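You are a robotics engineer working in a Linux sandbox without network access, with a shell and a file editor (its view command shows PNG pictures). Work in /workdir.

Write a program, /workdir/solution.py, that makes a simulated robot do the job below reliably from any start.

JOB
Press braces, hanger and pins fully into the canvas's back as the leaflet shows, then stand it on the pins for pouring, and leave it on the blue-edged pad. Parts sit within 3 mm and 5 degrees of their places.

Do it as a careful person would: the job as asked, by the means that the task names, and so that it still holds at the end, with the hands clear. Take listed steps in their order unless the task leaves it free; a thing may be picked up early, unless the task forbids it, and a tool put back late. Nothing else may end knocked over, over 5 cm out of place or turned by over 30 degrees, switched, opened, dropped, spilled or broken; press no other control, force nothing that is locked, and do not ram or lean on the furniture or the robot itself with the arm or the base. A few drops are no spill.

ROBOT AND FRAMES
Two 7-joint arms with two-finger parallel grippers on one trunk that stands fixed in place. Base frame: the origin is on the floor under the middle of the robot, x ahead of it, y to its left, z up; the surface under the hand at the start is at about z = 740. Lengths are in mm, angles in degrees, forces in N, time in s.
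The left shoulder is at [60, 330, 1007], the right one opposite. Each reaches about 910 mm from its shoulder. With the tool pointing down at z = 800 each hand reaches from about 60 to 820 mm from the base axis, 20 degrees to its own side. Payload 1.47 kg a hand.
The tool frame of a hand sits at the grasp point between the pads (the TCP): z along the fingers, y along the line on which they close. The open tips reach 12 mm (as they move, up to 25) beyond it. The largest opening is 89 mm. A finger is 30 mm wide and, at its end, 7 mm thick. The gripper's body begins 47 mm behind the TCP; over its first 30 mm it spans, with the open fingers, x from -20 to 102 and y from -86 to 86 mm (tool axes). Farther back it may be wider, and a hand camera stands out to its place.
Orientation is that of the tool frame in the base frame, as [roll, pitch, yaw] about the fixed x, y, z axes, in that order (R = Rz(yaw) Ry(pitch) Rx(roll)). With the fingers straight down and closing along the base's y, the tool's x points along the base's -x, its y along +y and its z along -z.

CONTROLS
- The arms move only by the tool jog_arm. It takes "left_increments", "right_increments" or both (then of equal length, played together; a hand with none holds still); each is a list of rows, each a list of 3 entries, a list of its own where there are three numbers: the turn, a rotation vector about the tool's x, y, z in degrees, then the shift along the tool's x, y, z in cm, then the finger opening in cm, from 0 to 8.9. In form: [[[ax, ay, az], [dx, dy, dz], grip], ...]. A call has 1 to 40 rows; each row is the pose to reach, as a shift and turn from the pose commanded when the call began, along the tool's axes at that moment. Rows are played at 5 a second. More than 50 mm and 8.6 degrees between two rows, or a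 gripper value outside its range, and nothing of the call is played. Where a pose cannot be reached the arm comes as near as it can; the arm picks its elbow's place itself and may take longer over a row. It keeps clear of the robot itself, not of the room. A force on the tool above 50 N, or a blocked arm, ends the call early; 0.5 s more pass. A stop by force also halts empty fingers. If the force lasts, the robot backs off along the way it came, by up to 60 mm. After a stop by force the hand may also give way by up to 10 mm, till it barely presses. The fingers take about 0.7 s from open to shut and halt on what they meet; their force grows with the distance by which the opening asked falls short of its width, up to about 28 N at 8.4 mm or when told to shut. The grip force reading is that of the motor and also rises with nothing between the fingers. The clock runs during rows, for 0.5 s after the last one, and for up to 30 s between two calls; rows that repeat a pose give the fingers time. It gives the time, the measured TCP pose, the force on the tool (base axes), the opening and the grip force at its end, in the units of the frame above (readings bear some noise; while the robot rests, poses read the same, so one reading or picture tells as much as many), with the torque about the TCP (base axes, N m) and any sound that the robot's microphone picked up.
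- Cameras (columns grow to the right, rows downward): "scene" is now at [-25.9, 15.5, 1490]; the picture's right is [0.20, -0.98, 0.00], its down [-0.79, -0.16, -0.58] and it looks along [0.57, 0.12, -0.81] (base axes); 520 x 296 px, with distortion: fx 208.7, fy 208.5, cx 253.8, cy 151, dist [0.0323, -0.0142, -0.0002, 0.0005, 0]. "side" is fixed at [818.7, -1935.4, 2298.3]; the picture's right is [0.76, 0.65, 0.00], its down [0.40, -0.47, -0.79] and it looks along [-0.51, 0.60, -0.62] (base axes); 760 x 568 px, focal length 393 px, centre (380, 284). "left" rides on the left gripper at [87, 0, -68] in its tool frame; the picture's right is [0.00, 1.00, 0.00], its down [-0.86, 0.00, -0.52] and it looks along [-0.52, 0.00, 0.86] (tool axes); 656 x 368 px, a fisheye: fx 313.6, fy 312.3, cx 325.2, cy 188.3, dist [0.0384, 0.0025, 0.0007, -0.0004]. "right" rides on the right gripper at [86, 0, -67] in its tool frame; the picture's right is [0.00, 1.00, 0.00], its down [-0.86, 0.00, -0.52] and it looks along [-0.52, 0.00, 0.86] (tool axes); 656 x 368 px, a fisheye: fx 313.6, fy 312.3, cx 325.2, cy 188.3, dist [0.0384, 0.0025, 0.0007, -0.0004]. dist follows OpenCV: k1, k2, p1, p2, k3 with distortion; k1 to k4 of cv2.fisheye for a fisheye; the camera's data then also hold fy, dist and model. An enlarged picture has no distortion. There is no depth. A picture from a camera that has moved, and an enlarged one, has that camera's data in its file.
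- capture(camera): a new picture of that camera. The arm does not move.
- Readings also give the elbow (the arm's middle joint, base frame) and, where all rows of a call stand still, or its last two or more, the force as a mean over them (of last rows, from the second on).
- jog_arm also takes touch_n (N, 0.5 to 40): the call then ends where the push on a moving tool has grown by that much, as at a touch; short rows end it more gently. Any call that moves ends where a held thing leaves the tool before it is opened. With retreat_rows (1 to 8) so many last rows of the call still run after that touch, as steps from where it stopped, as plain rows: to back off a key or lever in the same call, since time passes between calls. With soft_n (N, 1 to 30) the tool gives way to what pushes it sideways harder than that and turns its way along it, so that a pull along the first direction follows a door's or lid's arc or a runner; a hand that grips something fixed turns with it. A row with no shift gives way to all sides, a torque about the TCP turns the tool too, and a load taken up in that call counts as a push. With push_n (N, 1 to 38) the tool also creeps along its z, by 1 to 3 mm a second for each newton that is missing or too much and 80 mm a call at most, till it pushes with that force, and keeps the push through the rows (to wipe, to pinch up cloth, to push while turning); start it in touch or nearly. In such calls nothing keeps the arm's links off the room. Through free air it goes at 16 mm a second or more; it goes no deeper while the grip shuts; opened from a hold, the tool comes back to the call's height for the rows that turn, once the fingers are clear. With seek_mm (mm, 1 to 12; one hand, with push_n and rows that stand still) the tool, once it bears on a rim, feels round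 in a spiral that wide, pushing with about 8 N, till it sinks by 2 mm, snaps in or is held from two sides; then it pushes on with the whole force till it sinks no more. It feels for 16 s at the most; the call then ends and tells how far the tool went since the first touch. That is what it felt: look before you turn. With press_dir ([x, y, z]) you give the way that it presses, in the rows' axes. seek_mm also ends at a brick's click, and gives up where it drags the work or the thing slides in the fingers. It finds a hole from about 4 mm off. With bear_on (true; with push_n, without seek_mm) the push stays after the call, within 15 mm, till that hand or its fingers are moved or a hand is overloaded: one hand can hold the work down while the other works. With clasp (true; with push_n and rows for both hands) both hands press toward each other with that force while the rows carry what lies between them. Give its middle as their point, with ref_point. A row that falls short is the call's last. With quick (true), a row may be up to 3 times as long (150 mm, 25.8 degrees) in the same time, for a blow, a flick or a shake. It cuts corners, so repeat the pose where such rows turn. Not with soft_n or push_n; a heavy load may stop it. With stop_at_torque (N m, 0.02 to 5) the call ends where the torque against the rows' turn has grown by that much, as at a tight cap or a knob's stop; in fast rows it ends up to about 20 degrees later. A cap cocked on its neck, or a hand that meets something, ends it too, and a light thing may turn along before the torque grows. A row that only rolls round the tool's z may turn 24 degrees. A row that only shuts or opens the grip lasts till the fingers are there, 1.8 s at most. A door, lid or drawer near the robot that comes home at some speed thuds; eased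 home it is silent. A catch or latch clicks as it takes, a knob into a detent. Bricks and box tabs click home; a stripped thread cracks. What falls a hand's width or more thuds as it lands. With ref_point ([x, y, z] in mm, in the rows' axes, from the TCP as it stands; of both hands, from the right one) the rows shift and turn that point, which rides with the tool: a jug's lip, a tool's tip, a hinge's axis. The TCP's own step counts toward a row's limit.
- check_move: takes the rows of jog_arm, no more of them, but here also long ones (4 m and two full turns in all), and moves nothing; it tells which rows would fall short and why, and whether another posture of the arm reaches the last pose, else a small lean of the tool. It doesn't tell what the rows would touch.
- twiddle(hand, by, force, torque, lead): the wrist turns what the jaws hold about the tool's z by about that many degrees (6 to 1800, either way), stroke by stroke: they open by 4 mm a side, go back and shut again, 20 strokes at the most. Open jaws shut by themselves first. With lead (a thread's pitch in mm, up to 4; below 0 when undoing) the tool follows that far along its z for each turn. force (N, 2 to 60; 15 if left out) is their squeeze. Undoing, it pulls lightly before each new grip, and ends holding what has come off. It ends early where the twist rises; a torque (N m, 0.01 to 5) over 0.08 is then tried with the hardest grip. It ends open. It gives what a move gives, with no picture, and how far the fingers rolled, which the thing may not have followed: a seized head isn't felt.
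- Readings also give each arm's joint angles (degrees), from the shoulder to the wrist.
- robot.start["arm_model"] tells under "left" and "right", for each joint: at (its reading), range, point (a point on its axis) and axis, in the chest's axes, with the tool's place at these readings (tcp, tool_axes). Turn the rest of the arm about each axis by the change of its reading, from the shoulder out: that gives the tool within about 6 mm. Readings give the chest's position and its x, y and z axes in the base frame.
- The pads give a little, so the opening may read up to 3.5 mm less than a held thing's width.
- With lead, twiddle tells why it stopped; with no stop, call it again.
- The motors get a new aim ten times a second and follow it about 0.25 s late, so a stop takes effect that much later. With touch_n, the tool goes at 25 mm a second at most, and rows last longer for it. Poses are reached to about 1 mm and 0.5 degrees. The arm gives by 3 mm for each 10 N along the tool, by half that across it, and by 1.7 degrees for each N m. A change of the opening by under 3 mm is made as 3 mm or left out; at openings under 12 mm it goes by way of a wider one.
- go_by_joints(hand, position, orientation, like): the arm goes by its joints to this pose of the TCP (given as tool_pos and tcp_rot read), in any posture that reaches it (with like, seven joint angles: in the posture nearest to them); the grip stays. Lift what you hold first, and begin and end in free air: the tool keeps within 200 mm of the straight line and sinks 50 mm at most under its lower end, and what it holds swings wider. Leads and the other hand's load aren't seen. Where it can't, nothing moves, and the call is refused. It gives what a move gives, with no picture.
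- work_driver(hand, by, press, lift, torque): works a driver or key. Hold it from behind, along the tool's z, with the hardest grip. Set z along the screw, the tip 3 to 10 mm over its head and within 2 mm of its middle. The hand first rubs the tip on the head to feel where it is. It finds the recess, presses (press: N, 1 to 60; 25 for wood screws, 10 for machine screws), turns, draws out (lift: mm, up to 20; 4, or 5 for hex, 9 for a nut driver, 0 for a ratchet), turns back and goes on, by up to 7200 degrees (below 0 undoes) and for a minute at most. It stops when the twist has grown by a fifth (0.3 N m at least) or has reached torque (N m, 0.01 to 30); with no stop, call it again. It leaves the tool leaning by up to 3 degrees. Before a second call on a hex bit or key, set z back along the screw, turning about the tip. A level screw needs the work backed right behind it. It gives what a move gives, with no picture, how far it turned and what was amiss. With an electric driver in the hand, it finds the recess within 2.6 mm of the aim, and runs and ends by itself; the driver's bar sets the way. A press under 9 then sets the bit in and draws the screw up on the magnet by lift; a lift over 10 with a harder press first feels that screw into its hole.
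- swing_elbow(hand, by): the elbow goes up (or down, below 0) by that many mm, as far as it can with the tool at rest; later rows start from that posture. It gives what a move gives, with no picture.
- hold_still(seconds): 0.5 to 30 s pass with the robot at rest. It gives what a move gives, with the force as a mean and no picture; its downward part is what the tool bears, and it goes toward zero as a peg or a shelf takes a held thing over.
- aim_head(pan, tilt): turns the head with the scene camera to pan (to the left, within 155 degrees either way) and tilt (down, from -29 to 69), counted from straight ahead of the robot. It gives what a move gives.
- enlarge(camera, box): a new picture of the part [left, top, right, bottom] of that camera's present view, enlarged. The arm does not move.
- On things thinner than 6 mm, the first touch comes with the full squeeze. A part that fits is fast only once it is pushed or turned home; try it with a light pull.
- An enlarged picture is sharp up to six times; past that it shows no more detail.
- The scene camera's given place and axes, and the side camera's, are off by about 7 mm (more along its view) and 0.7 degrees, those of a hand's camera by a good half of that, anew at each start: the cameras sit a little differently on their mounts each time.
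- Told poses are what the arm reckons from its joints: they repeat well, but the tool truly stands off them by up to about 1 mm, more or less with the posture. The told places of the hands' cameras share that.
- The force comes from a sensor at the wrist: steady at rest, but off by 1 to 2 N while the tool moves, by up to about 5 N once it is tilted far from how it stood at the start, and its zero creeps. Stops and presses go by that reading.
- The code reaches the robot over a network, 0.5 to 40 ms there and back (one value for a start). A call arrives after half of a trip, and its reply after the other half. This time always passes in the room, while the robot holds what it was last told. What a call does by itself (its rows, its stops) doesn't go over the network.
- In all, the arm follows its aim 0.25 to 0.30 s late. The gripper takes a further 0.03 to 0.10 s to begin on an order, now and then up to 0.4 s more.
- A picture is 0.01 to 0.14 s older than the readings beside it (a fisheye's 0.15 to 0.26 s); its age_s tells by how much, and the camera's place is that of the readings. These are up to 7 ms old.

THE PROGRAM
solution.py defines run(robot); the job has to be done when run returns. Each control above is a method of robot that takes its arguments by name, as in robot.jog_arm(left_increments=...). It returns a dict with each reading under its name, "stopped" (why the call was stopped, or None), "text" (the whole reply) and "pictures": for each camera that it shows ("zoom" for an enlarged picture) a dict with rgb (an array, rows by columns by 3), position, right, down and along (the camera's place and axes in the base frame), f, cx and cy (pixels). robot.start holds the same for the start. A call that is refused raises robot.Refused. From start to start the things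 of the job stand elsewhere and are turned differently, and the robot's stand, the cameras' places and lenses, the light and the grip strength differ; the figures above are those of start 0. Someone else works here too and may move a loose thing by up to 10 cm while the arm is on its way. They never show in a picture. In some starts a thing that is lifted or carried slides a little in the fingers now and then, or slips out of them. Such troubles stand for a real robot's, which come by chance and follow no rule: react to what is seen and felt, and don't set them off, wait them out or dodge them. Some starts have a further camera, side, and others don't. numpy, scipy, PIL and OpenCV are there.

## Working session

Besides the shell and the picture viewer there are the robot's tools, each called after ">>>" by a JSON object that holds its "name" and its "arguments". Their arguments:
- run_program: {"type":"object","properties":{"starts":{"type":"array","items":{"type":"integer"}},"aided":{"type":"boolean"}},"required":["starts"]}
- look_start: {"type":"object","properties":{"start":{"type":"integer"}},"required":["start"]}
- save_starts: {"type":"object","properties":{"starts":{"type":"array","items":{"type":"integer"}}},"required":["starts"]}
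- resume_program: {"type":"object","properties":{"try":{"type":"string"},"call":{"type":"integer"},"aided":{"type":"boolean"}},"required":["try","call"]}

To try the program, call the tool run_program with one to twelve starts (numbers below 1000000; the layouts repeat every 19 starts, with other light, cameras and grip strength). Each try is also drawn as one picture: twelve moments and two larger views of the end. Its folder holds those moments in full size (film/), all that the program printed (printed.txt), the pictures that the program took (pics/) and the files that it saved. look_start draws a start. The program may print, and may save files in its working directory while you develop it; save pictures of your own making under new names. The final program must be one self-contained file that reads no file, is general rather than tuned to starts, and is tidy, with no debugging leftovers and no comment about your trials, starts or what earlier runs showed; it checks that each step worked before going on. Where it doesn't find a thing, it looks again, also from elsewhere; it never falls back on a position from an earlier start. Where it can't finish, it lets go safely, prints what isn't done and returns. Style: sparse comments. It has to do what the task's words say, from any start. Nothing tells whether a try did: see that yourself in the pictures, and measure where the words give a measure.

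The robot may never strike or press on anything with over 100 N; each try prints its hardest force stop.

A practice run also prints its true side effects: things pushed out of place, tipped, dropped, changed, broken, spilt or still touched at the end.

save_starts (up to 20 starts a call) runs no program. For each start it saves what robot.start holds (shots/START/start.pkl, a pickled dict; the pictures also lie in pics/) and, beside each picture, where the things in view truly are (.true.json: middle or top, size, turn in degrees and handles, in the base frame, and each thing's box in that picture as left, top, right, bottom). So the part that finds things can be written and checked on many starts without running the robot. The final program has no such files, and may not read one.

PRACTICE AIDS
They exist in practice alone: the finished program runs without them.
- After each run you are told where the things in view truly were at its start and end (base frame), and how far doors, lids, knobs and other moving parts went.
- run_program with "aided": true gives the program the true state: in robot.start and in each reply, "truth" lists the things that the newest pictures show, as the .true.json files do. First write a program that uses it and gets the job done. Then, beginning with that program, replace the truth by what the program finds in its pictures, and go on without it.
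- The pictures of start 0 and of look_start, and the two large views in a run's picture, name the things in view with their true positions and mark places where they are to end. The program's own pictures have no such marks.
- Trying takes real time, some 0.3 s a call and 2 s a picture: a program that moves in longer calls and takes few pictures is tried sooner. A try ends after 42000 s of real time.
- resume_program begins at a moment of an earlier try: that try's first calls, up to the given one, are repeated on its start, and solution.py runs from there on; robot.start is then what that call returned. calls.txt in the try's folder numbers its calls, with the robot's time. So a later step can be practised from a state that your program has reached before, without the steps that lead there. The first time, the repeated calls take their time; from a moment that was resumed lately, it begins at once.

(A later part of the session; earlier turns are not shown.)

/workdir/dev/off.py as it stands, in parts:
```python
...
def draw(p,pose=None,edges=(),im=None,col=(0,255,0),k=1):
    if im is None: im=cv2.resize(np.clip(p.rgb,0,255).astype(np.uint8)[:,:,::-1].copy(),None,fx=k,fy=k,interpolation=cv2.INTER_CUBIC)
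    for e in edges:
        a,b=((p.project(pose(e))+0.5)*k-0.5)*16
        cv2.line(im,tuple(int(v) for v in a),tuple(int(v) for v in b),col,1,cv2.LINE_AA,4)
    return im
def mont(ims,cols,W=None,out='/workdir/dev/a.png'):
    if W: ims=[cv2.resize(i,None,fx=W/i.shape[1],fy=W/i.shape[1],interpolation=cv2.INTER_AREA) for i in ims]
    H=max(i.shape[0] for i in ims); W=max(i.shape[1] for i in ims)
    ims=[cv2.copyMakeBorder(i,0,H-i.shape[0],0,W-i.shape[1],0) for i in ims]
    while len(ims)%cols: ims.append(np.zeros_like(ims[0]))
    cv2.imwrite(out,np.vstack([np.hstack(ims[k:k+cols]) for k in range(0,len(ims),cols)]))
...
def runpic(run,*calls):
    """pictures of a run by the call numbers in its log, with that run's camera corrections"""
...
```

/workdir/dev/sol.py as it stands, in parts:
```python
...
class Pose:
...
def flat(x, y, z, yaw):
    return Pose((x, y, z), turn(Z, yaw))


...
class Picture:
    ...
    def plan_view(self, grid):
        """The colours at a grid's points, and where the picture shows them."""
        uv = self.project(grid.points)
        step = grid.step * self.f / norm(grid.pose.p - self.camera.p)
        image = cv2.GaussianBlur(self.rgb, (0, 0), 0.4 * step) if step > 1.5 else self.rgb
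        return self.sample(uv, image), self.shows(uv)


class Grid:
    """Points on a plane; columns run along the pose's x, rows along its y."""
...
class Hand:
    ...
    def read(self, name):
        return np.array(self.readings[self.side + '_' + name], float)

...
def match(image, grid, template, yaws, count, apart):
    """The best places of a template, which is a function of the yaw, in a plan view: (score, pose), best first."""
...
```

```bash
cd /workdir; cat src/g_canvas.py src/k_flip.py; cat dev/trace.py; cat dev/off.py dev/x.sh
```

```text
def pinch(place, R, gap, depth):
    """The tool pose whose fingertips, at that gap, reach by depth past a place between them."""
    return Pose(place + R[:, 2] * (depth - tip(gap)), R)


def bar_grip(bar, offset, azimuth, lean=0.0):
    """A grip from above across one of the canvas's four bars, in the canvas's frame."""
    place = (offset, CANVAS[1 - bar % 2] - BAR / 2, 3.5 - THICK + 15 * np.sin(np.radians(abs(lean))))
    return flat(0, 0, 0, 90 * bar) @ pinch(np.array(place), tool_axes(azimuth, lean), BAR, 0)


def take_bar(bench, hand, grip, put_back):
    """Grips the canvas, starting from above the grip."""
    hand.grip(BAR + 18)
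    before = bench.canvas
    bench.tried.append(before @ grip)
    if not bench.check_canvas(hand.look(before(grip.p + 15 * grip.R[:, 2]), 130)) or bench.canvas.apart(before)[0] > 5:
        raise Trouble('the canvas is not where it was')
    pose = bench.canvas @ grip
    hand.go(pose.moved(20 * Z))
    if hand.feel(pose) > 3:
        raise Trouble('the fingers met something over the canvas')
    hand.take('canvas', BAR, put_back)


def clear_place(bench, yaw, cost):
    """The cheapest place on the pad for the canvas at that yaw that keeps well clear of other things."""
    rim = along_edges(rectangle(*CANVAS, -8), 15)[0]
    boxes = bench.boxes(but=WHOLE)
    nearest = np.abs(PIN_HOLES @ turn(Z, yaw)[0]).max() + 5 - PAD[0]

    def badness(pose):
        room = min(box_distance(box, pose(rim)).min() for box in boxes)
        return max(0, 40 - room) + 10 * max(0, 18 - room) + cost(pose)

    return min((bench.pad @ flat(x, y, THICK, yaw) for x in np.arange(nearest, 1, 10) for y in range(-100, 61, 10)), key=badness)


def work_place(bench, yaw):
    def cost(pose):
        far = np.linalg.norm((pose(PIN_HOLES) - bench.right.shoulder)[:, :2], axis=1).max()
        return max(0, far - 800) / 4 + abs(pose.p[0] - 520) / 20 + abs(pose.p[1] - bench.pad.p[1]) / 20

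    return clear_place(bench, yaw, cost)


def carry_canvas(bench, goal):
    """Lifts the canvas by a bar and lays it at the goal; tells whether a hand could do that in one go."""
    start, lift, boxes = bench.canvas, 50 * Z, bench.boxes(but=WHOLE)
    swing = min(bench.pad([(x, y, THICK) for x in (-70, -50, -85) for y in range(-40, 41, 10)]),
                key=lambda p: max(0, norm(CANVAS) + 15 - min(box_distance(b, p) for b in boxes)) + norm(p - goal.p) / 20) + lift
    twist = wrap(goal.yaw - start.yaw)
    paths = []
    for angle in [twist] + [twist - np.sign(twist) * 360] * (abs(twist) > 150):
        turning = [flat(*swing, start.yaw + a) for a in np.linspace(0, angle, 7)] if abs(angle) > 12 else []
        paths.append([start.moved(60 * Z), start, start.moved(lift), *turning, goal.moved(lift), goal])
    grips = [(bar_grip(bar, s * offset, azimuth, lean), bar % 2 + offset / 50 + abs(lean) / 8)
             for bar in range(4) for offset in ((46, 85), (34, 65))[bar % 2] for s in (1, -1)
             for azimuth in (0, 180) for lean in (0, 15, -15)]
    options = [(path, grip, cost + bench.worn(start @ grip)) for path in paths for grip, cost in grips
               if finger_room([start @ grip], BAR + 18, bench.boxes(but=BARE))[0] > 2
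               and finger_room([goal @ grip], BAR + 18, boxes)[0] > 2]
    for hand in (bench.left, bench.right):
        found = hand.plan([[pose @ grip for pose in path] for path, grip, _ in options], [o[2] for o in options],
                          BAR + 18, skip=WHOLE)
        if found:
            break
    else:
        return False
    path, grip, _ = options[found.number]
    bench.use(hand).travel(path[0] @ grip, found.posture)
    take_bar(bench, hand, grip, lambda: hand.feel(Pose(np.append(hand.pose.p[:2], (start @ grip).p[2]), hand.pose.R), 8))
    hand.go(*[pose @ grip for pose in path[2:-1]], (goal @ grip).moved(8 * Z), speed=100, spin=25)
    hand.feel(goal @ grip, 8)
    bench.put_canvas(goal)
    hand.grip(BAR + 18)
    hand.go(hand.pose.moved(60 * Z))
    return True


def lay_out_canvas(bench, yaw=90, leeway=15):
    """Brings the canvas to where both hands reach it, lying across in front of the robot."""
    goal = work_place(bench, yaw)
    for _ in range(4):
        bench.see_canvas(bench.left)
        length, angle = bench.canvas.apart(goal)
        dbg('lay out', goal, length, angle)  #DBG
        if length < leeway and angle < leeway / 4:
            return
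        stops = sorted((work_place(bench, yaw + a) for a in (90, -90)), key=lambda stop: bench.canvas.apart(stop)[1])
        if not any(carry_canvas(bench, stop) for stop in [goal] + stops):
            break
    raise Trouble('the canvas could not be laid out')


# The canvas is raised about the lower edge of its hanger side, and lowered about the heads of the pins on that side.
RAISING_PIVOT = np.array([0, CANVAS[1], -THICK])
LOWERING_PIVOT = np.array([0, PIN_HOLES[0, 1] + HEAD / 2, PIN_HEIGHT])
TOP_EDGE = np.array([0, -CANVAS[1], 0])
LANDING, PITCH, LOOSE = 60.0, 32.0, 56.0


def tilted(canvas, pivot, angle):
    return canvas.swung(turn(canvas.R[:, 0], angle), canvas(pivot))


def edge_grip(azimuth):
    """A grip on the middle of the bar opposite the hanger, across the canvas's thickness."""
    return pinch(TOP_EDGE - Z * THICK / 2, turn(X, 90) @ tool_axes(azimuth), THICK, 26)


def stands(bench):
    """Places on the pad for the canvas on its pins, each with its cost."""
    rim = np.vstack([along_edges(rectangle(*CANVAS, z), 20)[0] for z in (0, -THICK)])
    boxes, found = bench.boxes(but=WHOLE), []
    for x, y, yaw in product((-15, -30, -42, -52), (0, 30, -30), (0, 10, -10)):
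        stand = bench.pad @ flat(x, y, PIN_HEIGHT, 90 + yaw) @ Pose(R=turn(X, 180))
        points = np.vstack([stand(rim), tilted(stand, LOWERING_PIVOT, LANDING)(rim)])
        room = min(box_distance(box, points).min() for box in boxes)
        margin = (PAD - np.abs(bench.pad.inv()(stand(rim))[:, :2])).min()
        if room > 5 and margin > 0:
            found.append((stand, max(0, 25 - room) / 5 + max(0, 30 - margin) / 10))
    return found


def swinging(raised, stand, grip):
    """The hand's way that swings the hanging canvas out, till its lower pins are just over the pad."""
    landing = tilted(stand, LOWERING_PIVOT, LANDING)
    poses = [raised.toward(landing, share) for share in np.linspace(0, 1, 7)]
    low = [min(pose([RAISING_PIVOT, -TOP_EDGE, LOWERING_PIVOT])[:, 2]) for pose in poses]
    return [pose.moved((TABLE + 16 - z) * Z) @ grip for pose, z in zip(poses, low)]


def lowering(stand, grip):
    """The hand's ways that lower the canvas onto its pins: first gripping it, then with it lying on the lower finger."""
    gripped = [tilted(stand, LOWERING_PIVOT, angle) for angle in np.linspace(LANDING, PITCH, 5)]
    opened = gripped[-1] @ grip.moved(-Z * (LOOSE - THICK) / 2)
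    loose = [opened.moved(tilted(stand, LOWERING_PIVOT, angle)(TOP_EDGE) - gripped[-1](TOP_EDGE)) for angle in (24, 16, 8, 0)]
    loose.append(loose[-1].moved(-4 * Z))
    return [pose @ grip for pose in gripped], loose + [loose[-1] @ Pose(-60 * Z)]


def plan_raising(bench, hand, arc):
    """A grip from above with which the hand can take the canvas along the arc and then leave, its way and the plan."""
    side = hand.sign
    grips = [(bar_grip(2, -side * 112, 90 + 90 * side, lean), abs(lean) / 10) for lean in (0, 15)]
    grips += [(bar_grip(2 + side, side * 80, azimuth, lean), 0.5 + abs(lean) / 10) for azimuth in (0, 180) for lean in (0, 15, -15)]
    grips = [(grip, cost + bench.worn(arc[0] @ grip) / 2) for grip, cost in grips
             if finger_room([arc[0] @ grip], BAR + 18, bench.boxes(but=BARE))[0] > 2]
    ways = [[pose @ grip for pose in (arc[0].moved(60 * Z), *arc, arc[-1] @ Pose(55 * Z))] for grip, _ in grips]
    for way in ways:
        aside = Pose(way[-1].p + side * 170 * Y, way[0].R)
        way += [way[-1].toward(aside, share) for share in (1 / 3, 2 / 3, 1)]
    found = ways and hand.plan(ways, [cost for _, cost in grips], BAR + 18, skip=WHOLE)
    return found and (grips[found.number][0], ways[found.number], found)


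def plan_lowering(bench, hand, raised):
    """A grip and a stand with which the hand can take the raised canvas and lower it, and the plan."""
    options = [(edge_grip(azimuth), stand, cost) for stand, cost in stands(bench) for azimuth in (0, 180)]
    ways = [[raised @ grip @ Pose(-70 * Z)] + swinging(raised, stand, grip) + sum(lowering(stand, grip), [])
            for grip, stand, _ in options]
    found = ways and hand.plan(ways, [cost for _, _, cost in options], LOOSE, skip=WHOLE)
    return found and (*options[found.number][:2], found)


def plan_turning(bench):
    """The hand that raises the canvas, the canvas's arc, which also draws it back and aside, and both hands' plans."""
    rim, boxes, found = along_edges(rectangle(*CANVAS, -THICK), 20)[0], bench.boxes(but=WHOLE), []
    for angle, back, aside in product((85, 76), (60, 100, 25), (0, 60)):
        for hand in (bench.right, bench.left):
            slide = Z - back * bench.canvas.R[:, 1] - hand.sign * aside * Y
            arc = [tilted(bench.canvas, RAISING_PIVOT, -angle * s).moved(s * slide) for s in np.linspace(0, 1, 9)]
            if min(box_distance(box, pose(rim)).min() for box in boxes for pose in arc[1:]) < 8:
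                continue
            raising = plan_raising(bench, hand, arc)
            taking = raising and plan_lowering(bench, hand.other, arc[-1])
            if taking:
                found.append((raising[2].cost + taking[2].cost + aside / 200, hand, arc, raising, taking))
                dbg('turning', hand.side, angle, back, aside, raising[2].cost, taking[2].cost)  #DBG
    if not found:
        raise Trouble('no way to turn the canvas over was found')
    return min(found, key=lambda option: option[0])[1:]


def raise_canvas(bench):
    """One hand tilts the canvas up and the other takes its top bar; tells that hand, its grip and the place to stand it."""
    giver, arc, (grip, way, plan), (top_grip, stand, top_plan) = plan_turning(bench)
    taker, top, raising, leaving = giver.other, arc[-1] @ top_grip, way[1:len(arc) + 1], way[len(arc) + 1:]
    bench.use(giver).travel(way[0], plan.posture)
    take_bar(bench, giver, grip,
             lambda: giver.move(*[pose for pose in raising[::-1] if pose.p[2] < giver.pose.p[2] + 3], speed=80, spin=20))
    giver.go(*raising[1:], speed=80, spin=20)
    bench.put_canvas(arc[-1])
    taker.grip(LOOSE)
    taker.travel(top @ Pose(-70 * Z), top_plan.posture)
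    taker.go(top @ Pose(-36 * Z))
    if taker.feel(top) > 3:
        raise Trouble('the canvas was not handed over')
    taker.take('canvas', THICK, lambda: lower_canvas(bench, taker, top_grip, stand))
    giver.grip(BAR + 18, slowly=True)
    giver.go(*leaving, speed=120)
    with suppress(Trouble):
        giver.park()
    return taker, top_grip, stand


def lower_canvas(bench, hand, grip, stand):
    hand.load = hand.load._replace(put_back=lambda: hand.feel(lowering(stand, grip)[0][-1]))
    hand.move(*swinging(bench.canvas, stand, grip), speed=80, spin=20)
    landing = lowering(stand, grip)[0][0]
    hand.feel(landing.moved(-4 * Z), 2.5)
    slid = np.clip(hand.pose.p[2] - landing.p[2], 0, 14) / np.sin(np.radians(LANDING))
    dbg('landed', hand.pose.p - landing.p, hand.force, hand.gap)  #DBG
    stand = stand.moved(stand.R[:, 1] * slid * np.cos(np.radians(LANDING)))
    gripped, loose = lowering(stand, grip.moved(-slid * Y))
    hand.move(*gripped[1:], speed=70, spin=15)
    hand.grip(LOOSE, slowly=True)
    hand.move(*loose[:-2], speed=50)
    hand.move(*loose[-2:], speed=40)
    bench.put_canvas(stand)
    hand.go(hand.pose.moved(110 * Z))


def see_standing(bench):
    """Looks for the canvas's face at the height of a canvas on its pins; tells its pose, or None."""
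    hand, level = bench.use(bench.left), bench.pad @ Pose((-20, 0, PIN_HEIGHT + THICK))
    hand.visit(level.p, 430, off=2)
    hand.clear_view()
    picture = hand.look(level(corners(np.append(PAD + 40, 0))))
    found = search([picture], Grid(level, 330, 3), rectangle(*CANVAS), range(0, 180, 2), 3)
    fits = [fit_outline([picture], pose, rectangle(*CANVAS), (8, 4, 2), (20, 20, 10, 0.01, 0.01, 10), 6) for _, pose in found]
    pose, share = max(fits, key=lambda fit: fit[1])
    dbg('standing', pose, share)  #DBG
    dark = np.median(picture.plan_view(Grid(pose, CANVAS, 10))[0]) < 0.6 * np.percentile(picture.rgb, 95)
    return pose if share > 0.6 and abs(pose.p[2] - level.p[2]) < 12 and dark and not back_up(picture, pose) else None


def turn_over(bench):
    face = see_standing(bench) if bench.canvas.R[2, 2] < 0.9 else None
    if not face:
        lay_out_canvas(bench)
        lower_canvas(bench, *raise_canvas(bench))
        face = see_standing(bench)
    if not face or (np.abs(bench.pad.inv()(face(PIN_HOLES))[:, :2]) > PAD - HEAD / 2).any():
        raise Trouble('the canvas does not stand on the pad')



import time as _time, pickle as _pickle
np.set_printoptions(suppress=True, linewidth=200, precision=2)
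_LOG=[]
def dbg(*a):
    s=' '.join(('%.2f'%x if isinstance(x,(float,np.floating)) else str(x)) for x in a)
    with open('log.txt','a') as f: f.write(s+'\n')
class Traced:
    def __init__(s,r): s.r=r; s.start=r.start; s.Refused=r.Refused; s.n=0; s.truth=r.start.get('truth'); s.fix()
    def fix(s):
        pics=s.start.get('pictures') or {}
        if 'left' in pics and 'right' in pics and s.start.get('clock',0)<1: return
        s.start=dict(s.start); s.start.update(s.r.hold_still(seconds=0.5))
        s.start['pictures']={k:s.r.capture(camera=k)['pictures'][k] for k in('left','right')}
        s.n=globals().get('RESUMED',0)+3
    def __getattr__(s,name):
        def f(**k):
            try: r=getattr(s.r,name)(**k)
            except s.Refused as e:
                dbg('   REFUSED',name,str(e)[:200],{a:np.round(b).tolist() for a,b in k.items() if a in('position','orientation','like')}); raise
            s.n+=1
            if r.get('truth'): s.truth=r['truth']
            if name in('jog_arm','go_by_joints'):
                side=k.get('hand') or ('left' if 'left_increments' in k else 'right')
                o={a:b for a,b in k.items() if a not in('left_increments','right_increments','hand','position','orientation','like')}
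                extra=[l for l in r['text'].split('\n') if not l.startswith(('left_','right_','clock','chest','head pan','left joints','right joints','stops so far','stopped'))]
                dbg('  #%d %.0fs %s %s'%(s.n,r['clock'],name[:3],side[0]),r[side+'_tool_pos'],r[side+'_tcp_rot'],'F',r[side+'_force'],'g',r[side+'_finger_gap'],'q',np.round(r[side+'_joint angles']).astype(int).tolist(),o or '',(r['stopped'] or '')[:110],' | '.join(extra)[:300])
            elif name in('enlarge','capture'):
                dbg('  #%d pic'%s.n,k)
                for p in r['pictures'].values(): cv2.imwrite('p%04d.jpg'%s.n,np.asarray(p['rgb'])[:,:,::-1],[1,93]) if False else None
            return r
        return f
def true(robot,name):
    return [{k:t[k] for k in('centre','top','yaw','tilt') if k in t} for t in robot.truth or [] if t['name']==name]
def state(b):
    P=lambda p:'Pose(%s,%s)'%(p.p.tolist(),p.R.tolist())
    B=lambda d:'{'+','.join('%r:Box(%s,np.array(%s))'%(k,P(v.pose),list(map(float,v.half))) for k,v in d.items())+'}'
    with open('state%d.py'%b.robot.n,'w') as f:
        f.write('RESUMED=%d\n'%b.robot.n); f.write('def restore(b):\n b.pad=%s\n b.things.update(%s)\n b.fitted.update(%s)\n b.put_canvas(%s)\n b.left.correction=%s\n b.right.correction=%s\n for h in (b.left,b.right): h.opening=0 if h.read("gripper_force")>5 else min(h.gap,OPEN)\n return %d\n'%(P(b.pad),B(b.things),B(b.fitted),P(b.canvas),P(b.left.correction),P(b.right.correction),getattr(b,'step',0)))
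    dbg('STATE',b.robot.n,getattr(b,'step',0),'clock',b.readings['clock'])
import sys, glob, json, time
sys.path.insert(0,'/workdir/dev')
import sol
from sol import *
sol.dbg=lambda *a: print(*a)
def load(f,corr=Pose()):
    d=json.load(open(f[:-4]+'.json')); d['rgb']=cv2.imread(f)[:,:,::-1].copy(); p=Picture(d,corr); p.name=f; return p
def truth(n):
    out={}
    for f in sorted(glob.glob('/workdir/shots/%d/pics/*.true.json'%(n%19))):
        for t in json.load(open(f))['things']:
            c=t.get('centre',t.get('top'))
            l=out.setdefault(t['name'],[])
            if not any(np.allclose(c,o[0]) for o in l): l.append((np.array(c),t['yaw'],t.get('tilt')))
    return out
SETS={int(d.split('start')[1]):sorted(glob.glob(d+'/pics/*zoom.png')) for d in glob.glob('/workdir/runs/00[67]_start*')}
def draw(p,pose=None,edges=(),im=None,col=(0,255,0),k=1):
    if im is None: im=cv2.resize(np.clip(p.rgb,0,255).astype(np.uint8)[:,:,::-1].copy(),None,fx=k,fy=k,interpolation=cv2.INTER_CUBIC)
    for e in edges:
        a,b=((p.project(pose(e))+0.5)*k-0.5)*16
        cv2.line(im,tuple(int(v) for v in a),tuple(int(v) for v in b),col,1,cv2.LINE_AA,4)
    return im
def mont(ims,cols,W=None,out='/workdir/dev/a.png'):
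    if W: ims=[cv2.resize(i,None,fx=W/i.shape[1],fy=W/i.shape[1],interpolation=cv2.INTER_AREA) for i in ims]
    H=max(i.shape[0] for i in ims); W=max(i.shape[1] for i in ims)
    ims=[cv2.copyMakeBorder(i,0,H-i.shape[0],0,W-i.shape[1],0) for i in ims]
    while len(ims)%cols: ims.append(np.zeros_like(ims[0]))
    cv2.imwrite(out,np.vstack([np.hstack(ims[k:k+cols]) for k in range(0,len(ims),cols)]))
def draw_pin(p,pin,im=None,col=(0,255,0)):
    E=[e for r,z in sol.PIN_PROFILE[1:-1] for e in loop([r*heading(a)[:2] for a in range(0,360,10)],z)]+[((0,0,0),(0,0,-NEEDLE))]
    return draw(p,pin,E,im,col)
class FH:
    def __init__(s,p,gap,corr): s.pose=p.told@MOUNT.inv(); s.gap=gap; s.correction=corr
def hide(p,gap,corr): Hand.hide_fingers(FH(p,gap,corr),p)

def runpic(run,*calls):
    """pictures of a run by the call numbers in its log, with that run's camera corrections"""
    import re
    d=glob.glob('/workdir/runs/%s*'%run)[0]
    lines=[l for l in open(d+'/log.txt') if ' pic ' in l and 'box' in l]
    files=sorted(glob.glob(d+'/pics/*zoom.png'),key=lambda f:int(f.split('/')[-1].split('_')[0]))[-len(lines):]
    st=sorted(glob.glob(d+'/state*.py'),key=lambda f:int(re.findall(r'state(\d+)',f)[0]))
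    corr={}
    if st:
        for side,txt in re.findall(r'b\.(\w+)\.correction=(.*)',open(st[-1]).read()): corr[side]=eval(txt)
    out=[]
    for c in calls:
        k=[i for i,l in enumerate(lines) if l.startswith('  #%d pic'%c)][0]
        out.append(load(files[k],corr.get(re.findall(r"'camera': '(\w+)'",lines[k])[0],Pose())))
    return out
#!/bin/bash
# x.sh statefile expfile
cd /workdir; cat "$@" > dev/exp_tmp.py; python3 dev/build.py dev/exp_tmp.py
```

```bash
cd /workdir; cat src/e_sight_pin.py src/j_pins.py
```

```text
# A pin's frame: origin under its flange, z toward its head. The profile gives radius and height.
PIN_PROFILE = np.array([(0, 0), (9.1, 0), (9.1, 3.05), (5.95, 5.85), (6.4, 21.8), (10.8, 26.8), (11.2, 31.0),
                        (10.5, 31.75), (0, 31.75)])
PIN_HEIGHT, NEEDLE, HEAD, HEAD_MIDDLE = 31.75, 11.2, 22.4, 29.4
PIN_RIMS = np.array([r * heading(a) + z * Z for r, z in [(0, -NEEDLE), *PIN_PROFILE[[1, 6]]] for a in range(0, 360, 20)])


def redness(rgb):
    """High for red, but not for wood or magenta."""
    r, g, b = np.moveaxis(rgb, -1, 0)
    red = np.minimum(r - 2 * g + b, np.maximum(r + g / 2 - 2 * b, 0)) / (r + g + 25)
    return red - np.median(red[red < 0.2])


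def off_pin(points):
    """How far points in a pin's frame lie outside its body."""
    q = np.stack([np.hypot(points[..., 0], points[..., 1]), points[..., 2]], -1)[..., None, :]
    a, step = PIN_PROFILE[:-1], np.diff(PIN_PROFILE, axis=0)
    share = np.clip(((q - a) * step).sum(-1) / (step ** 2).sum(1), 0, 1)
    distance = np.linalg.norm(q - a - share[..., None] * step, axis=-1).min(-1)
    inside = q[..., 0, 0] < np.interp(q[..., 0, 1], PIN_PROFILE[1:-1, 1], PIN_PROFILE[1:-1, 0], left=-1, right=-1)
    return np.where(inside, -distance, distance)


@lru_cache(maxsize=8)
def red_rims(picture, glint):
    """The rims of red things, and where these are not just the borders of a glint of that many pixels."""
    red = (cv2.GaussianBlur(redness(picture.rgb), (0, 0), 1.0) > 0.11).astype(np.uint8)
    whole = cv2.morphologyEx(red, cv2.MORPH_CLOSE, cv2.getStructuringElement(cv2.MORPH_ELLIPSE, (glint, glint)))
    outside = cv2.dilate(1 - whole, np.ones((3, 3)))
    return cv2.findContours(red, cv2.RETR_EXTERNAL, cv2.CHAIN_APPROX_NONE)[0], outside


def red_rays(picture, place, radius, count):
    """Lines of sight along the rims of red things near a place."""
    scale = picture.f / norm(place - picture.camera.p)
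    rims, outside = red_rims(picture, 2 * int(1.2 * scale) + 1)
    rims = [r[:, 0] for r in rims if len(r) > 25 * scale]
    if not rims:
        return np.zeros((0, 3))
    uv = np.vstack(rims)
    tangent = np.vstack([np.roll(r, -3, 0) - np.roll(r, 3, 0) for r in rims]) + 1e-6
    near = np.linalg.norm(uv - picture.project(place), axis=1) < radius * scale
    keep = np.flatnonzero(near * outside[uv[:, 1], uv[:, 0]] * picture.shows(uv))
    if not len(keep):
        return np.zeros((0, 3))
    keep = keep[::-(-len(keep) // count)]
    uv, tangent = uv[keep], tangent[keep]
    outward = tangent[:, ::-1] * (-1, 1) / np.linalg.norm(tangent, axis=1, keepdims=True)
    span = np.clip(0.6 * scale, 2.5, 4)
    offsets = np.linspace(-span, span, 17)
    probes = uv[:, None] + offsets[:, None] * outward[:, None]
    rgb = picture.sample(probes)
    contrast = rgb[:, :1] - rgb[:, -1:]
    share = np.clip(((rgb - rgb[:, -1:]) * contrast).sum(2) / ((contrast ** 2).sum(2) + 1e-6), 0, 1)
    rays = picture.rays(uv + (span * 17 / 16 * (2 * share.mean(1) - 1))[:, None] * outward)[picture.shows(probes).all(1)]
    return rays / np.linalg.norm(rays, axis=1, keepdims=True)


def pin_misses(pin, eyes, rays):
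    """By how much each line of sight misses the pin's rim."""
    eyes, rays = pin.inv()(eyes), rays @ pin.R
    depth = ((Z * PIN_HEIGHT / 2 - eyes) * rays).sum(1)
    for span in (20, 2.5, 0.3):
        depths = depth[:, None] + np.linspace(-span, span, 17)
        off = off_pin(eyes[:, None] + depths[..., None] * rays[:, None])
        depth = depths[np.arange(len(rays)), off.argmin(1)]
    return off.min(1), eyes + depth[:, None] * rays


def fit_pin(pictures, start, doubt, count=130):
    """Fits a pin to the red rims in the pictures; tells its pose, and the share of those rims that it explains."""
    rays = [red_rays(p, pin_middle(start), 28, count) for p in pictures]
    eyes = np.vstack([np.tile(p.camera.p, (len(r), 1)) for p, r in zip(pictures, rays)])
    rays, doubt, by = np.vstack(rays), np.array(doubt, float), np.zeros(6)
    if len(rays) < 15:
        return start, 0.0

    def pose(by):
        return nudged(Pose(pin_middle(start), start.R), by) @ Pose(-Z * PIN_HEIGHT / 2)

    for reach in (6, 5, 4, 3, 2, 1.5, 1, 1, 0.7, 0.7, 0.5, 0.5):
        miss, touch = pin_misses(pose(by), eyes, rays)
        touch = pose(by)(touch)
        J = (off_pin(np.array([pose(by + 0.05 * d).inv()(touch) for d in np.eye(6)])) - miss).T / 0.05
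        w = 1 / (1 + (miss / reach) ** 2) ** 2 / reach ** 2
        by = by - np.linalg.solve(J.T * w @ J + np.diag(doubt ** -2), J.T * w @ miss + by / doubt ** 2)
    miss = pin_misses(pose(by), eyes, rays)[0]
    return pose(by), float(np.mean(np.exp(-(miss / 0.8) ** 2) - (miss < -1.5)))


def lying_pin(middle, yaw, tilt=86.0):
    """A pin with its head toward the yaw."""
    return Pose(middle, turn(Z, yaw) @ turn(Y, tilt)) @ Pose(-Z * PIN_HEIGHT / 2)


def pin_middle(pin):
    return pin(Z * PIN_HEIGHT / 2)


def hide_pin(picture, pin, margin):
    picture.hide(pin([(HEAD / 2 + margin) * heading(a) + z * Z for a in range(0, 360, 20) for z in (-margin, PIN_HEIGHT + margin)]))


def find_pins(pictures, area):
    """The pins that lie or stand in an area, which has to be in at least two of the pictures; the plainest come first."""
    grid = Grid(area.pose.moved(Z * 11), area.half, 2.0)
    spots, pins = [], []
    for picture in pictures:
        rgb, shown = picture.plan_view(grid)
        red = np.clip(redness(rgb) / 0.3, 0, 1) * shown
        spots += [(score, pose, picture) for score, pose
                  in search_patch(red, grid, within(15, 7), within(20, 14), 26, range(0, 180, 15), 7, 17) if score > 0.35]
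    spots.sort(key=lambda spot: -spot[0])
    for least in (0.65, 0.35):
        for _, pose, picture in spots:
            uv = picture.project(pose.p)
            if not picture.shows(uv):
                continue
            starts = [lying_pin(picture.on_level(uv, TABLE + z), pose.yaw + a, tilt)
                      for z, tilt in ((11, 86), (22, 100)) for a in (0, 180)]
            starts.append(lying_pin(picture.on_level(uv, TABLE + 38), 0, 0))
            pin, share = max((fit_pin(pictures, s, (10, 10, 10, 25, 25, 0.01), 50) for s in starts), key=lambda fit: fit[1])
            dbg('pin', pin_middle(pin), bearing(pin.R[:, 2]), np.degrees(np.arccos(pin.R[2, 2])), share)  #DBG
            if share > least and -6 < pin(PIN_RIMS)[:, 2].min() - TABLE < 32:
                pins.append(pin)
                for other in pictures:
                    hide_pin(other, pin, 0.5)
    return pins


def head_grips(pin):
    """Pinches on a pin's head from which it can be set upright: (pose in the pin's frame, width, cost)."""
    down = -pin.R[2]
    if down[2] > 0.85:
        return []
    if down[2] < -0.85:
        rolls = [(a, 0) for a in range(0, 360, 20)]
    else:
        rolls = [(bearing(down) + a, abs(a) / 6) for a in (0, 8, -8, 16, -16)]
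    return [(pinch(Z * HEAD_MIDDLE, tool_axes(roll, slant), HEAD, depth) @ Pose((-ahead, 0, 0)), HEAD, cost + extra + (slant < 60))
            for roll, cost in rolls for slant in (65, 55) for ahead, depth, extra in ((6, 7, 0), (9, 5.5, 1.5))]


def held_by(grip):
    """A pin's pose in a hand that pinches its head, with the pin's y on the line on which the fingers close."""
    return grip.inv() @ flat(0, 0, 0, bearing(grip.R[:, 1]) + 90)


def any_grips(pin):
    """Grips that are good enough to lay a pin elsewhere: across its head, or from its head to its point."""
    toward, length = bearing(pin.R[:, 2]), PIN_HEIGHT + NEEDLE
    kinds = [(a + b, HEAD_MIDDLE, HEAD, depth, 10, abs(b) / 10 + (7 - depth) / 3)
             for a in (0, 180) for b in (0, 18, -18) for depth in (7, 4)]
    leans = ((0, 0), (0, 1), (0, -1), (20, 0.8), (-20, -0.8))
    if abs(pin.R[2, 2]) < 0.17:
        kinds += [(a + b, PIN_HEIGHT - length / 2, length, 7, 8, 2 + abs(b) / 4) for a in (90, -90) for b in (0, 8, -8)]
    if pin.R[2, 2] < -0.85:
        kinds, leans = [(a, 2, 2 * PIN_PROFILE[1, 0], 8, 0, 0) for a in range(0, 360, 30)], ((30, 0), (-30, 0))
    grips = []
    for azimuth, middle, width, depth, reach, cost in kinds:
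        for lean, offset in leans:
            pose = pinch(pin(Z * middle), tool_axes(toward + azimuth, lean), width, depth) @ Pose((offset * reach, 0, 0))
            grips.append((pin.inv() @ pose, width, cost + abs(offset) / 2 + abs(lean) / 10))
    return grips


@contextmanager
def block_held(bench, hand, pin):
    """Bears down on the block beside a pin that sticks in it, where that best keeps the block from tipping."""
    block = bench.things['block'].pose
    poses, costs, socket = [], [], block.inv()(pin.p)[:2]
    for spot in product(range(-40, 41, 10), range(-75, 76, 10)):
        leverage = np.max(np.abs(spot - socket) / (BLOCK[:2] - np.sign(spot - socket) * spot))
        place = block((*spot, BLOCK[2]))
        for a, lean, spin in product((0, 35, -35), (0, 15, 30), (0, 50, -50, 100, -100)):
            poses.append(pinch(place + lean / 4 * Z, tool_axes(bearing(place - hand.shoulder) + a, lean) @ turn(Z, spin), 0, 0))
            costs.append(6 * leverage + lean / 30)
    balls = np.vstack([finger_balls(0), body_balls(0)])
    room = ball_room(balls, poses, [Box(Pose(pin.p + 120 * Z), np.array([1, 1, 120]))])
    costs += np.maximum(0, 45 - room) / 8 + 99 * (ball_room(balls, poses, bench.boxes(but='block')) < 5)
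    best = np.argsort(costs)[:1200:6]
    ways = [[poses[k] @ Pose(-60 * Z), poses[k]] for k in best]
    hand.other.park()
    hand.grip(0)
    pose = ways[hand.begin(ways, [costs[k] + bench.worn(poses[k]) / 2 for k in best])][1]
    dbg('hold block', pose, block.inv()(pose(tip(0) * Z)), socket)  #DBG
    bench.tried.append(pose)
    hand.go(pose @ Pose(-18 * Z), pose.moved(12 * Z), speed=80)
    hand.feel(pose.moved(-12 * Z), 3)
    for force in (15, 30):
        hand.push(force, [hand.pose] * 10, soft_n=1)
    bench.things.update({'holder %d' % k: box for k, box in enumerate(hand.limbs())})
    try:
        yield
    finally:
        bench.forget('holder')
        hand.ease_off()
    hand.go(hand.pose @ Pose(-70 * Z))
    hand.park()


def grip_pin(bench, hand, name, pin, grip, width):
    """Grips a pin, starting from well above the grip; tells its pose in the hand."""
    pictures = []
    hand.grip(width + 9)
    for height in (70, 30):
        hand.go((pin @ grip).moved(height * Z))
        pictures.append(hand.look(pin_middle(pin), 36))
    seen, share = fit_pin(pictures, pin, (4, 4, 4, 6, 6, 0.01))
    dbg('take pin', pin_middle(pin), pin_middle(seen), pin.apart(seen), share, 'width', width, pin @ grip, seen(PIN_RIMS)[:, 2].min())  #DBG
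    if share < 0.3 or norm(pin_middle(seen) - pin_middle(pin)) > 12:
        raise Trouble('the pin is not where it was')
    hovering, sight = seen(PIN_RIMS)[:, 2].min() - TABLE, pin_middle(seen) - pictures[0].camera.p
    if hovering < 3:
        seen = seen.moved(-sight * hovering / sight[2])
    pose = seen @ grip
    pinch_at(hand, pose.moved(Z * max(0, TABLE + 1 - lowest_finger(pose, width))), width, 'pin')
    del bench.things[name]
    return hand.pose.inv() @ seen


def clings(hand, lift, lightest):
    """Lifts the held pin; tells whether a heavier thing comes with it."""
    hand.go(hand.pose.moved(lift * Z), speed=50)
    hand.wait()
    dbg('lifted', hand.force[2] - lightest)  #DBG
    return hand.force[2] < lightest


def take_pin(bench, hand, *choice):
    hand.wait()
    unloaded = hand.force[2]
    held = grip_pin(bench, hand, *choice)
    if clings(hand, 35, unloaded - 1.5):
        raise Trouble('something clings to the pin')
    return held


def sticks_in_block(bench, pin):
    point = np.append(pin(-Z * NEEDLE)[:2], TABLE + BLOCK[2])
    return pin.R[2, 2] > 0.75 and 'block' in bench.things and box_distance(bench.things['block'], point) < -4


def draw_out(bench, pin):
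    """Pulls steadily at a pin that sticks in the block, and lays it on the table if it comes."""
    hand = bench.right
    with block_held(bench, hand.other, pin):
        choice = approach(bench, hand, grips_on(bench, pin, head_grips))
        if not choice:
            raise Trouble('the pin in the block cannot be reached')
        grip_pin(bench, hand, *choice)
        start = hand.pose.p[2]
        for _ in range(14):
            hand.push(17, [hand.pose] * 40, Z)
            dbg('pull', hand.pose, hand.force, hand.other.force, hand.gap)  #DBG
            if hand.pose.p[2] > start + 25:
                break
        else:
            hand.push(1, [hand.pose] * 10, Z)
            return hand.release(50)
    return put_aside(bench, hand, held_pin(hand, held_by(choice[2]))(PIN_RIMS), (-86, 86))


def see_pins(bench):
    """Looks about until all pins are accounted for."""
    loose = len(PIN_HOLES) - sum(name.startswith('pin') for name in bench.fitted)
    if not any(len(bench.pins) >= loose for _ in bench.see_small_parts()) and not bench.pins:
        raise Trouble('no loose pin was found')


def grips_on(bench, pin, kind):
    return [('loose pin %d' % bench.pins.index(pin), pin, *grip) for grip in kind(pin)]


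def pin_grips(bench, kind):
    """Grips on the loose pins; any that lie on the canvas come first."""
    astray = [pin for pin in bench.pins if box_distance(bench.things['canvas cloth'], pin_middle(pin) * (1, 1, 0) + TABLE * Z) < 20]
    return [option for pin in astray or bench.pins for option in grips_on(bench, pin, kind)]


def move_pin(bench):
    """Lays one of the loose pins where there is room to grip it."""
    for hand in (bench.right, bench.left):
        choice = approach(bench, bench.use(hand), pin_grips(bench, any_grips))
        if choice:
            return put_aside(bench, hand, take_pin(bench, hand, *choice)(PIN_RIMS), (65, -65) if choice[1].R[2, 2] < -0.85 else (0,))
    return None


def pick_pin(bench):
    """Takes a pin in the right hand so that it can be set upright; tells its pose there."""
    for _ in range(5):
        stuck = [pin for pin in bench.pins if sticks_in_block(bench, pin)]
        choice = not stuck and approach(bench, bench.use(bench.right), pin_grips(bench, head_grips))
        if choice:
            take_pin(bench, bench.right, *choice)
            return held_by(choice[2])
        if stuck:
            draw_out(bench, stuck[0])
        else:
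            move_pin(bench)
        see_pins(bench)
    raise Trouble('no pin could be picked up')


def held_pin(hand, held):
    """Looks at the pin in the hand, which shows all but its place along its axis; tells its pose there."""
    picture = hand.look(hand.pose(pin_middle(held)), 30)
    starts = [hand.pose @ held.swung(turn(Y, a), held(Z * HEAD_MIDDLE)) for a in (0, 9, -9, 18, -18, 30, -30, 45, -45)]
    seen, share = max((fit_pin([picture], s, (4, 0.7, 0.01, 1.5, 8, 0.01), 200) for s in starts), key=lambda fit: fit[1])
    dbg('held pin', held, hand.pose.inv() @ seen, share, hand.gap)  #DBG
    if share < 0.5:
        raise Trouble('the pin has shifted in the fingers')
    return hand.pose.inv() @ seen


def hole_ways(bench, hole, held):
    """Ways to bring a held pin home, each from where the camera sees the hole."""
    seats = [flat(*bench.canvas(hole), a) for a in range(0, 360, 15)]
    return [[seat @ Pose((-88, 0, NEEDLE + 32)) @ held.inv(), seat @ held.inv()] for seat in seats]


def lay_pin(bench, hole):
    hand, usual = bench.right, pinch(Z * HEAD_MIDDLE, tool_axes(0, 55), HEAD, 0).inv()
    if not hand.plan(hole_ways(bench, hole, usual)):
        lay_out_canvas(bench, 180)
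    see_pins(bench)
    if any(norm(pin.p - bench.canvas(hole) - 5 * Z) < 8 and pin.R[2, 2] > 0.97 for pin in bench.pins):
        return bench.put_pins([])
    held = pick_pin(bench)

    def height():
        return (hand.pose @ held).p[2] - BACK

    for _ in range(5):
        held = held_pin(hand, held)
        hand.begin(hole_ways(bench, hole, held))
        picture = hand.look(bench.canvas(hole), 90)
        held = held_pin(hand, held)
        hide_pin(picture, hand.pose @ held, 1.3)
        if not bench.check_holes(picture, [hole]):
            bench.see_canvas(hand)
            continue
        goal, unloaded = flat(*bench.canvas(hole), (hand.pose @ held).yaw) @ held.inv(), hand.force[2]
        hand.go(goal.moved((NEEDLE + 25) * Z), goal.moved((NEEDLE + 9) * Z), speed=80)
        hand.settle(goal.moved((NEEDLE + 9) * Z), 2)
        hand.feel(goal.moved(1.5 * Z), 3)
        dbg('lay', height(), hand.force, goal.inv() @ hand.pose)  #DBG
        if height() > 10:
            wiggle(hand, bench.canvas(hole), 2, 1.8)
            dbg('wiggled', height(), hand.force)  #DBG
        for force in (8, 12):
            if height() > 5:
                hand.push(force, [hand.pose] * 8, soft_n=1)
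                dbg('pushed', height(), hand.force, goal.inv() @ hand.pose)  #DBG
        hand.push(1, [hand.pose] * 5, soft_n=1)
        held = held_pin(hand, held)
        pin = hand.pose @ held
        dbg('set', pin.inv()(bench.canvas(hole)), np.degrees(np.arccos(pin.R[2, 2])))  #DBG
        if height() < 10 and pin.R[2, 2] > 0.98 and norm(pin.inv()(bench.canvas(hole))[:2]) < 3:
            return hand.release(45)
        pushed = hand.pose
        if clings(hand, 20, unloaded - 1):
            hand.feel(pushed.moved(2 * Z))
            return hand.release(45)
    raise Trouble('the pin did not go into its hole')


def fit_corner(bench, number):
    hole = PIN_HOLES[number]
    fit(bench, 'pin %d' % number, lambda: lay_pin(bench, hole), [hole + Z * PIN_HEIGHT] * 2,
        Box(Pose(hole + Z * PIN_HEIGHT / 2), np.array([HEAD, HEAD, PIN_HEIGHT]) / 2))
```

```bash
cd /workdir; grep -n "pic\|TROUBLE\|hanger" runs/033_start9/log.txt | sed -n '1,400p' | grep -n -A0 "TROUBLE\|^[0-9]*:hanger " | cut -c1-260 | head -30; cat > /tmp/t.py <<'E'
from off import *
ps=runpic('033_start9',293,418,426)
mont([draw(p) for p in ps],3,500)
E
dev/py /tmp/t.py
```

```text
21:97:hanger <[ 341.3 -425.7  752. ] [ 0.   0.  -1.4]> <[ 340.6 -427.8  752. ] [-0.  -0.  -1.7]> 0.84 [{'centre': [340.0, -419.0, 746.0], 'yaw': -1.0, 'tilt': 90}]
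--
44:271:hanger <[ 341.2 -425.7  752. ] [ 0.   0.  -1.4]> <[ 340.7 -427.7  752. ] [-0.  -0.  -1.7]> 0.85 [{'centre': [340.0, -419.0, 746.0], 'yaw': -1.0, 'tilt': 90}]
--
47:288:TROUBLE fitting the hanger the hanger slipped in the fingers call 264
--
54:322:hanger <[ 346.7 -337.6  752. ] [ -0.    0.  144.7]> <[ 337.8 -349.8  752. ] [  0.    0.  -32.3]> 0.49 [{'centre': [341.0, -420.0, 837.0], 'yaw': -2.0, 'tilt': 91}]
--
56:327:hanger <[ 646.1 -142.6  752. ] [-0.  0. 84.]> <[ 617.6 -161.2  752. ] [ 0.  0. -0.]> 0.53 [{'centre': [341.0, -420.0, 837.0], 'yaw': -2.0, 'tilt': 91}]
--
62:343:hanger <[732.2  17.7 752. ] [   0.    -0.  -179.7]> <[702.1  -7.1 752. ] [  0.   -0.  -89.8]> 0.69 [{'centre': [341.0, -420.0, 837.0], 'yaw': -2.0, 'tilt': 91}]
--
68:364:hanger <[ 646.2 -142.   752. ] [-0.  0. 85.]> <[ 617.4 -161.1  752. ] [ 0.  0. -0.]> 0.52 [{'centre': [341.0, -420.0, 837.0], 'yaw': -2.0, 'tilt': 91}]
--
70:371:hanger <[ 339.8 -347.1  752. ] [  0.   -0.  -29.3]> <[ 337.5 -350.2  752. ] [ -0.   -0.  -32.6]> 0.47 [{'centre': [341.0, -420.0, 837.0], 'yaw': -2.0, 'tilt': 91}]
--
76:387:hanger <[728.5  17.4 752. ] [ -0.   -0.  179.3]> <[702.  -7. 752.] [  0.   -0.  -89.8]> 0.70 [{'centre': [341.0, -420.0, 837.0], 'yaw': -2.0, 'tilt': 91}]
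--
82:407:hanger <[ 339.6 -347.3  752. ] [ -0.   -0.  -29.8]> <[ 337.1 -350.8  752. ] [ -0.   -0.  -33.6]> 0.46 [{'centre': [341.0, -420.0, 837.0], 'yaw': -2.0, 'tilt': 91}]
--
84:412:hanger <[ 646.2 -142.   752. ] [-0.   0.  83.1]> <[ 617.7 -160.7  752. ] [ 0.  -0.  -0.1]> 0.53 [{'centre': [341.0, -420.0, 837.0], 'yaw': -2.0, 'tilt': 91}]
--
90:427:hanger <[729.3  17.3 752. ] [  0.   -0.  179.3]> <[701.9  -6.8 752. ] [  0.    0.  -89.8]> 0.70 [{'centre': [341.0, -420.0, 837.0], 'yaw': -2.0, 'tilt': 91}]
91:428:TROUBLE fitting the hanger the hanger could not be picked up call 402
--
98:462:hanger <[ 646.5 -142.1  752. ] [-0.   0.  85.3]> <[ 617.6 -161.   752. ] [0. 0. 0.]> 0.52 [{'centre': [341.0, -420.0, 837.0], 'yaw': -2.0, 'tilt': 91}]
--
100:469:hanger <[ 339.5 -347.6  752. ] [  0.   -0.  -28.8]> <[ 337.3 -350.3  752. ] [ -0.    0.  -32.4]> 0.45 [{'centre': [341.0, -420.0, 837.0], 'yaw': -2.0, 'tilt': 91}]
--
106:485:hanger <[728.   17.4 752. ] [ -0.   -0.  179.4]> <[702.3  -7.2 752. ] [  0.    0.  -89.8]> 0.71 [{'centre': [341.0, -420.0, 837.0], 'yaw': -2.0, 'tilt': 91}]
```

View /workdir/dev/a.png

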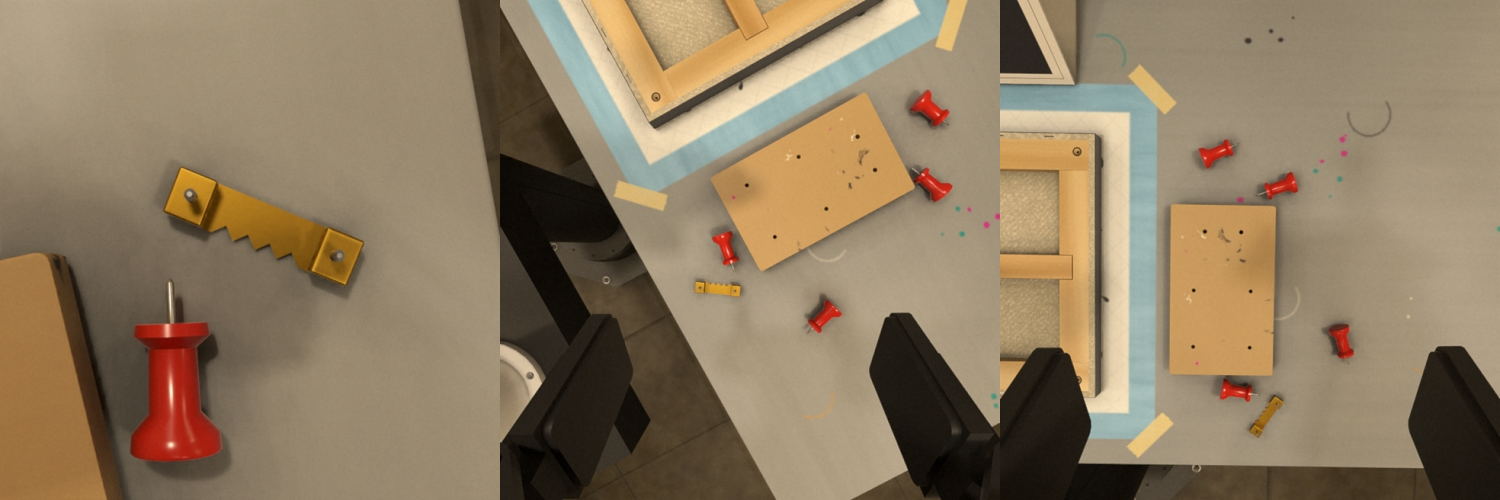

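```bash
cd /workdir; cat > /tmp/t.py <<'E'
from off import *
import re
def brass(rgb):
    r,g,b=np.moveaxis(rgb,-1,0); return (g-b)/(r+20)
for d in sorted(glob.glob('/workdir/runs/03[23]_start*')):
    run=d.split('/')[-1]
    L=open(d+'/log.txt').read().split('\n')
    last=None; n=0; pics=[]
    for l in L:
        m=re.match(r'  #(\d+) pic',l)
        if m: last=int(m[1]); pics.append(last)
        if l.startswith('hanger <'):
            v=[float(x) for x in re.findall(r'-?\d+\.?\d*',l.split('[{')[0])]
            side=flat(v[6],v[7],v[8],v[11]); share=v[12]
            n+=1
            if n>(1 if run!='033_start9' else 6): continue
            try: p,=runpic(run+'/' if 0 else run,last) if len(glob.glob('/workdir/runs/%s*'%run))==1 else (None,)
            except Exception as e: print(run,'ERR',e); continue
            if p is None:
                import off
                g=glob.glob; off.glob.glob=lambda s,g=g: [x for x in g(s) if not s.endswith(run+'*') or x.endswith(run)]
                p,=runpic(run,last); off.glob.glob=g
            feet=np.concatenate([brass(p.plan_view(Grid(side@Pose((x,4,0)),(3.5,2.5),1))[0]).ravel() for x in (19.5,-19.5)])
            G=Grid(side@Pose((0,4,-6)),(45,30),1); rgb,sh=p.plan_view(G); out=(np.abs(G.x)>30)|(np.abs(G.y)>14)
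            b=brass(rgb)
            print(run,last,'share',share,'feet %.2f'%np.median(feet),'in',np.percentile(b[~out],[90,97]).round(2),'out',np.percentile(b[out&sh],[50,90,99]).round(2),'pic',np.percentile(brass(p.rgb),[50,99.5]).round(2))
E
dev/py /tmp/t.py
```

```text
032_start0 97 share 0.85 feet 0.48 in [0.4  0.48] out [0.08 0.09 0.12] pic [0.09 0.48]
032_start1 105 share 0.87 feet 0.38 in [0.32 0.45] out [0.1  0.11 0.12] pic [0.1  0.45]
032_start2 93 share 0.86 feet 0.48 in [0.42 0.48] out [0.11 0.11 0.12] pic [0.11 0.49]
032_start4 100 share 0.8 feet 0.48 in [0.41 0.48] out [0.1  0.12 0.13] pic [0.11 0.48]
033_start10 106 share 0.84 feet 0.43 in [0.36 0.46] out [0.1  0.12 0.13] pic [0.1  0.47]
033_start11 101 share 0.81 feet 0.47 in [0.4  0.48] out [0.13 0.14 0.14] pic [0.13 0.48]
033_start12 102 share 0.77 feet 0.40 in [0.34 0.44] out [0.11 0.25 0.29] pic [0.12 0.44]
033_start13 99 share 0.81 feet 0.48 in [0.42 0.48] out [0.15 0.17 0.2 ] pic [0.16 0.49]
033_start14 103 share 0.78 feet 0.43 in [0.35 0.46] out [0.08 0.18 0.25] pic [0.08 0.45]
033_start15 103 share 0.8 feet 0.46 in [0.42 0.48] out [0.1  0.12 0.12] pic [0.11 0.49]
033_start5 103 share 0.91 feet 0.50 in [0.42 0.5 ] out [0.11 0.12 0.14] pic [0.12 0.5 ]
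033_start6 105 share 0.78 feet 0.43 in [0.35 0.46] out [0.12 0.14 0.26] pic [0.12 0.46]
033_start7 99 share 0.84 feet 0.46 in [0.39 0.46] out [0.13 0.15 0.15] pic [0.14 0.47]
033_start8 101 share 0.8 feet 0.29 in [0.2  0.47] out [0.08 0.12 0.23] pic [0.09 0.47]
033_start9 99 share 0.84 feet 0.48 in [0.43 0.48] out [0.13 0.14 0.14] pic [0.13 0.48]
033_start9 247 share 0.85 feet 0.48 in [0.43 0.48] out [0.13 0.14 0.15] pic [0.13 0.48]
033_start9 293 share 0.49 feet 0.46 in [0.46 0.47] out [0.14 0.15 0.15] pic [0.15 0.48]
033_start9 298 share 0.53 feet 0.22 in [0.29 0.32] out [0.16 0.28 0.32] pic [0.14 0.32]
033_start9 316 share 0.69 feet 0.12 in [0.19 0.2 ] out [0.08 0.19 0.2 ] pic [0.11 0.22]
033_start9 336 share 0.52 feet 0.22 in [0.29 0.32] out [0.16 0.29 0.32] pic [0.15 0.32]
```

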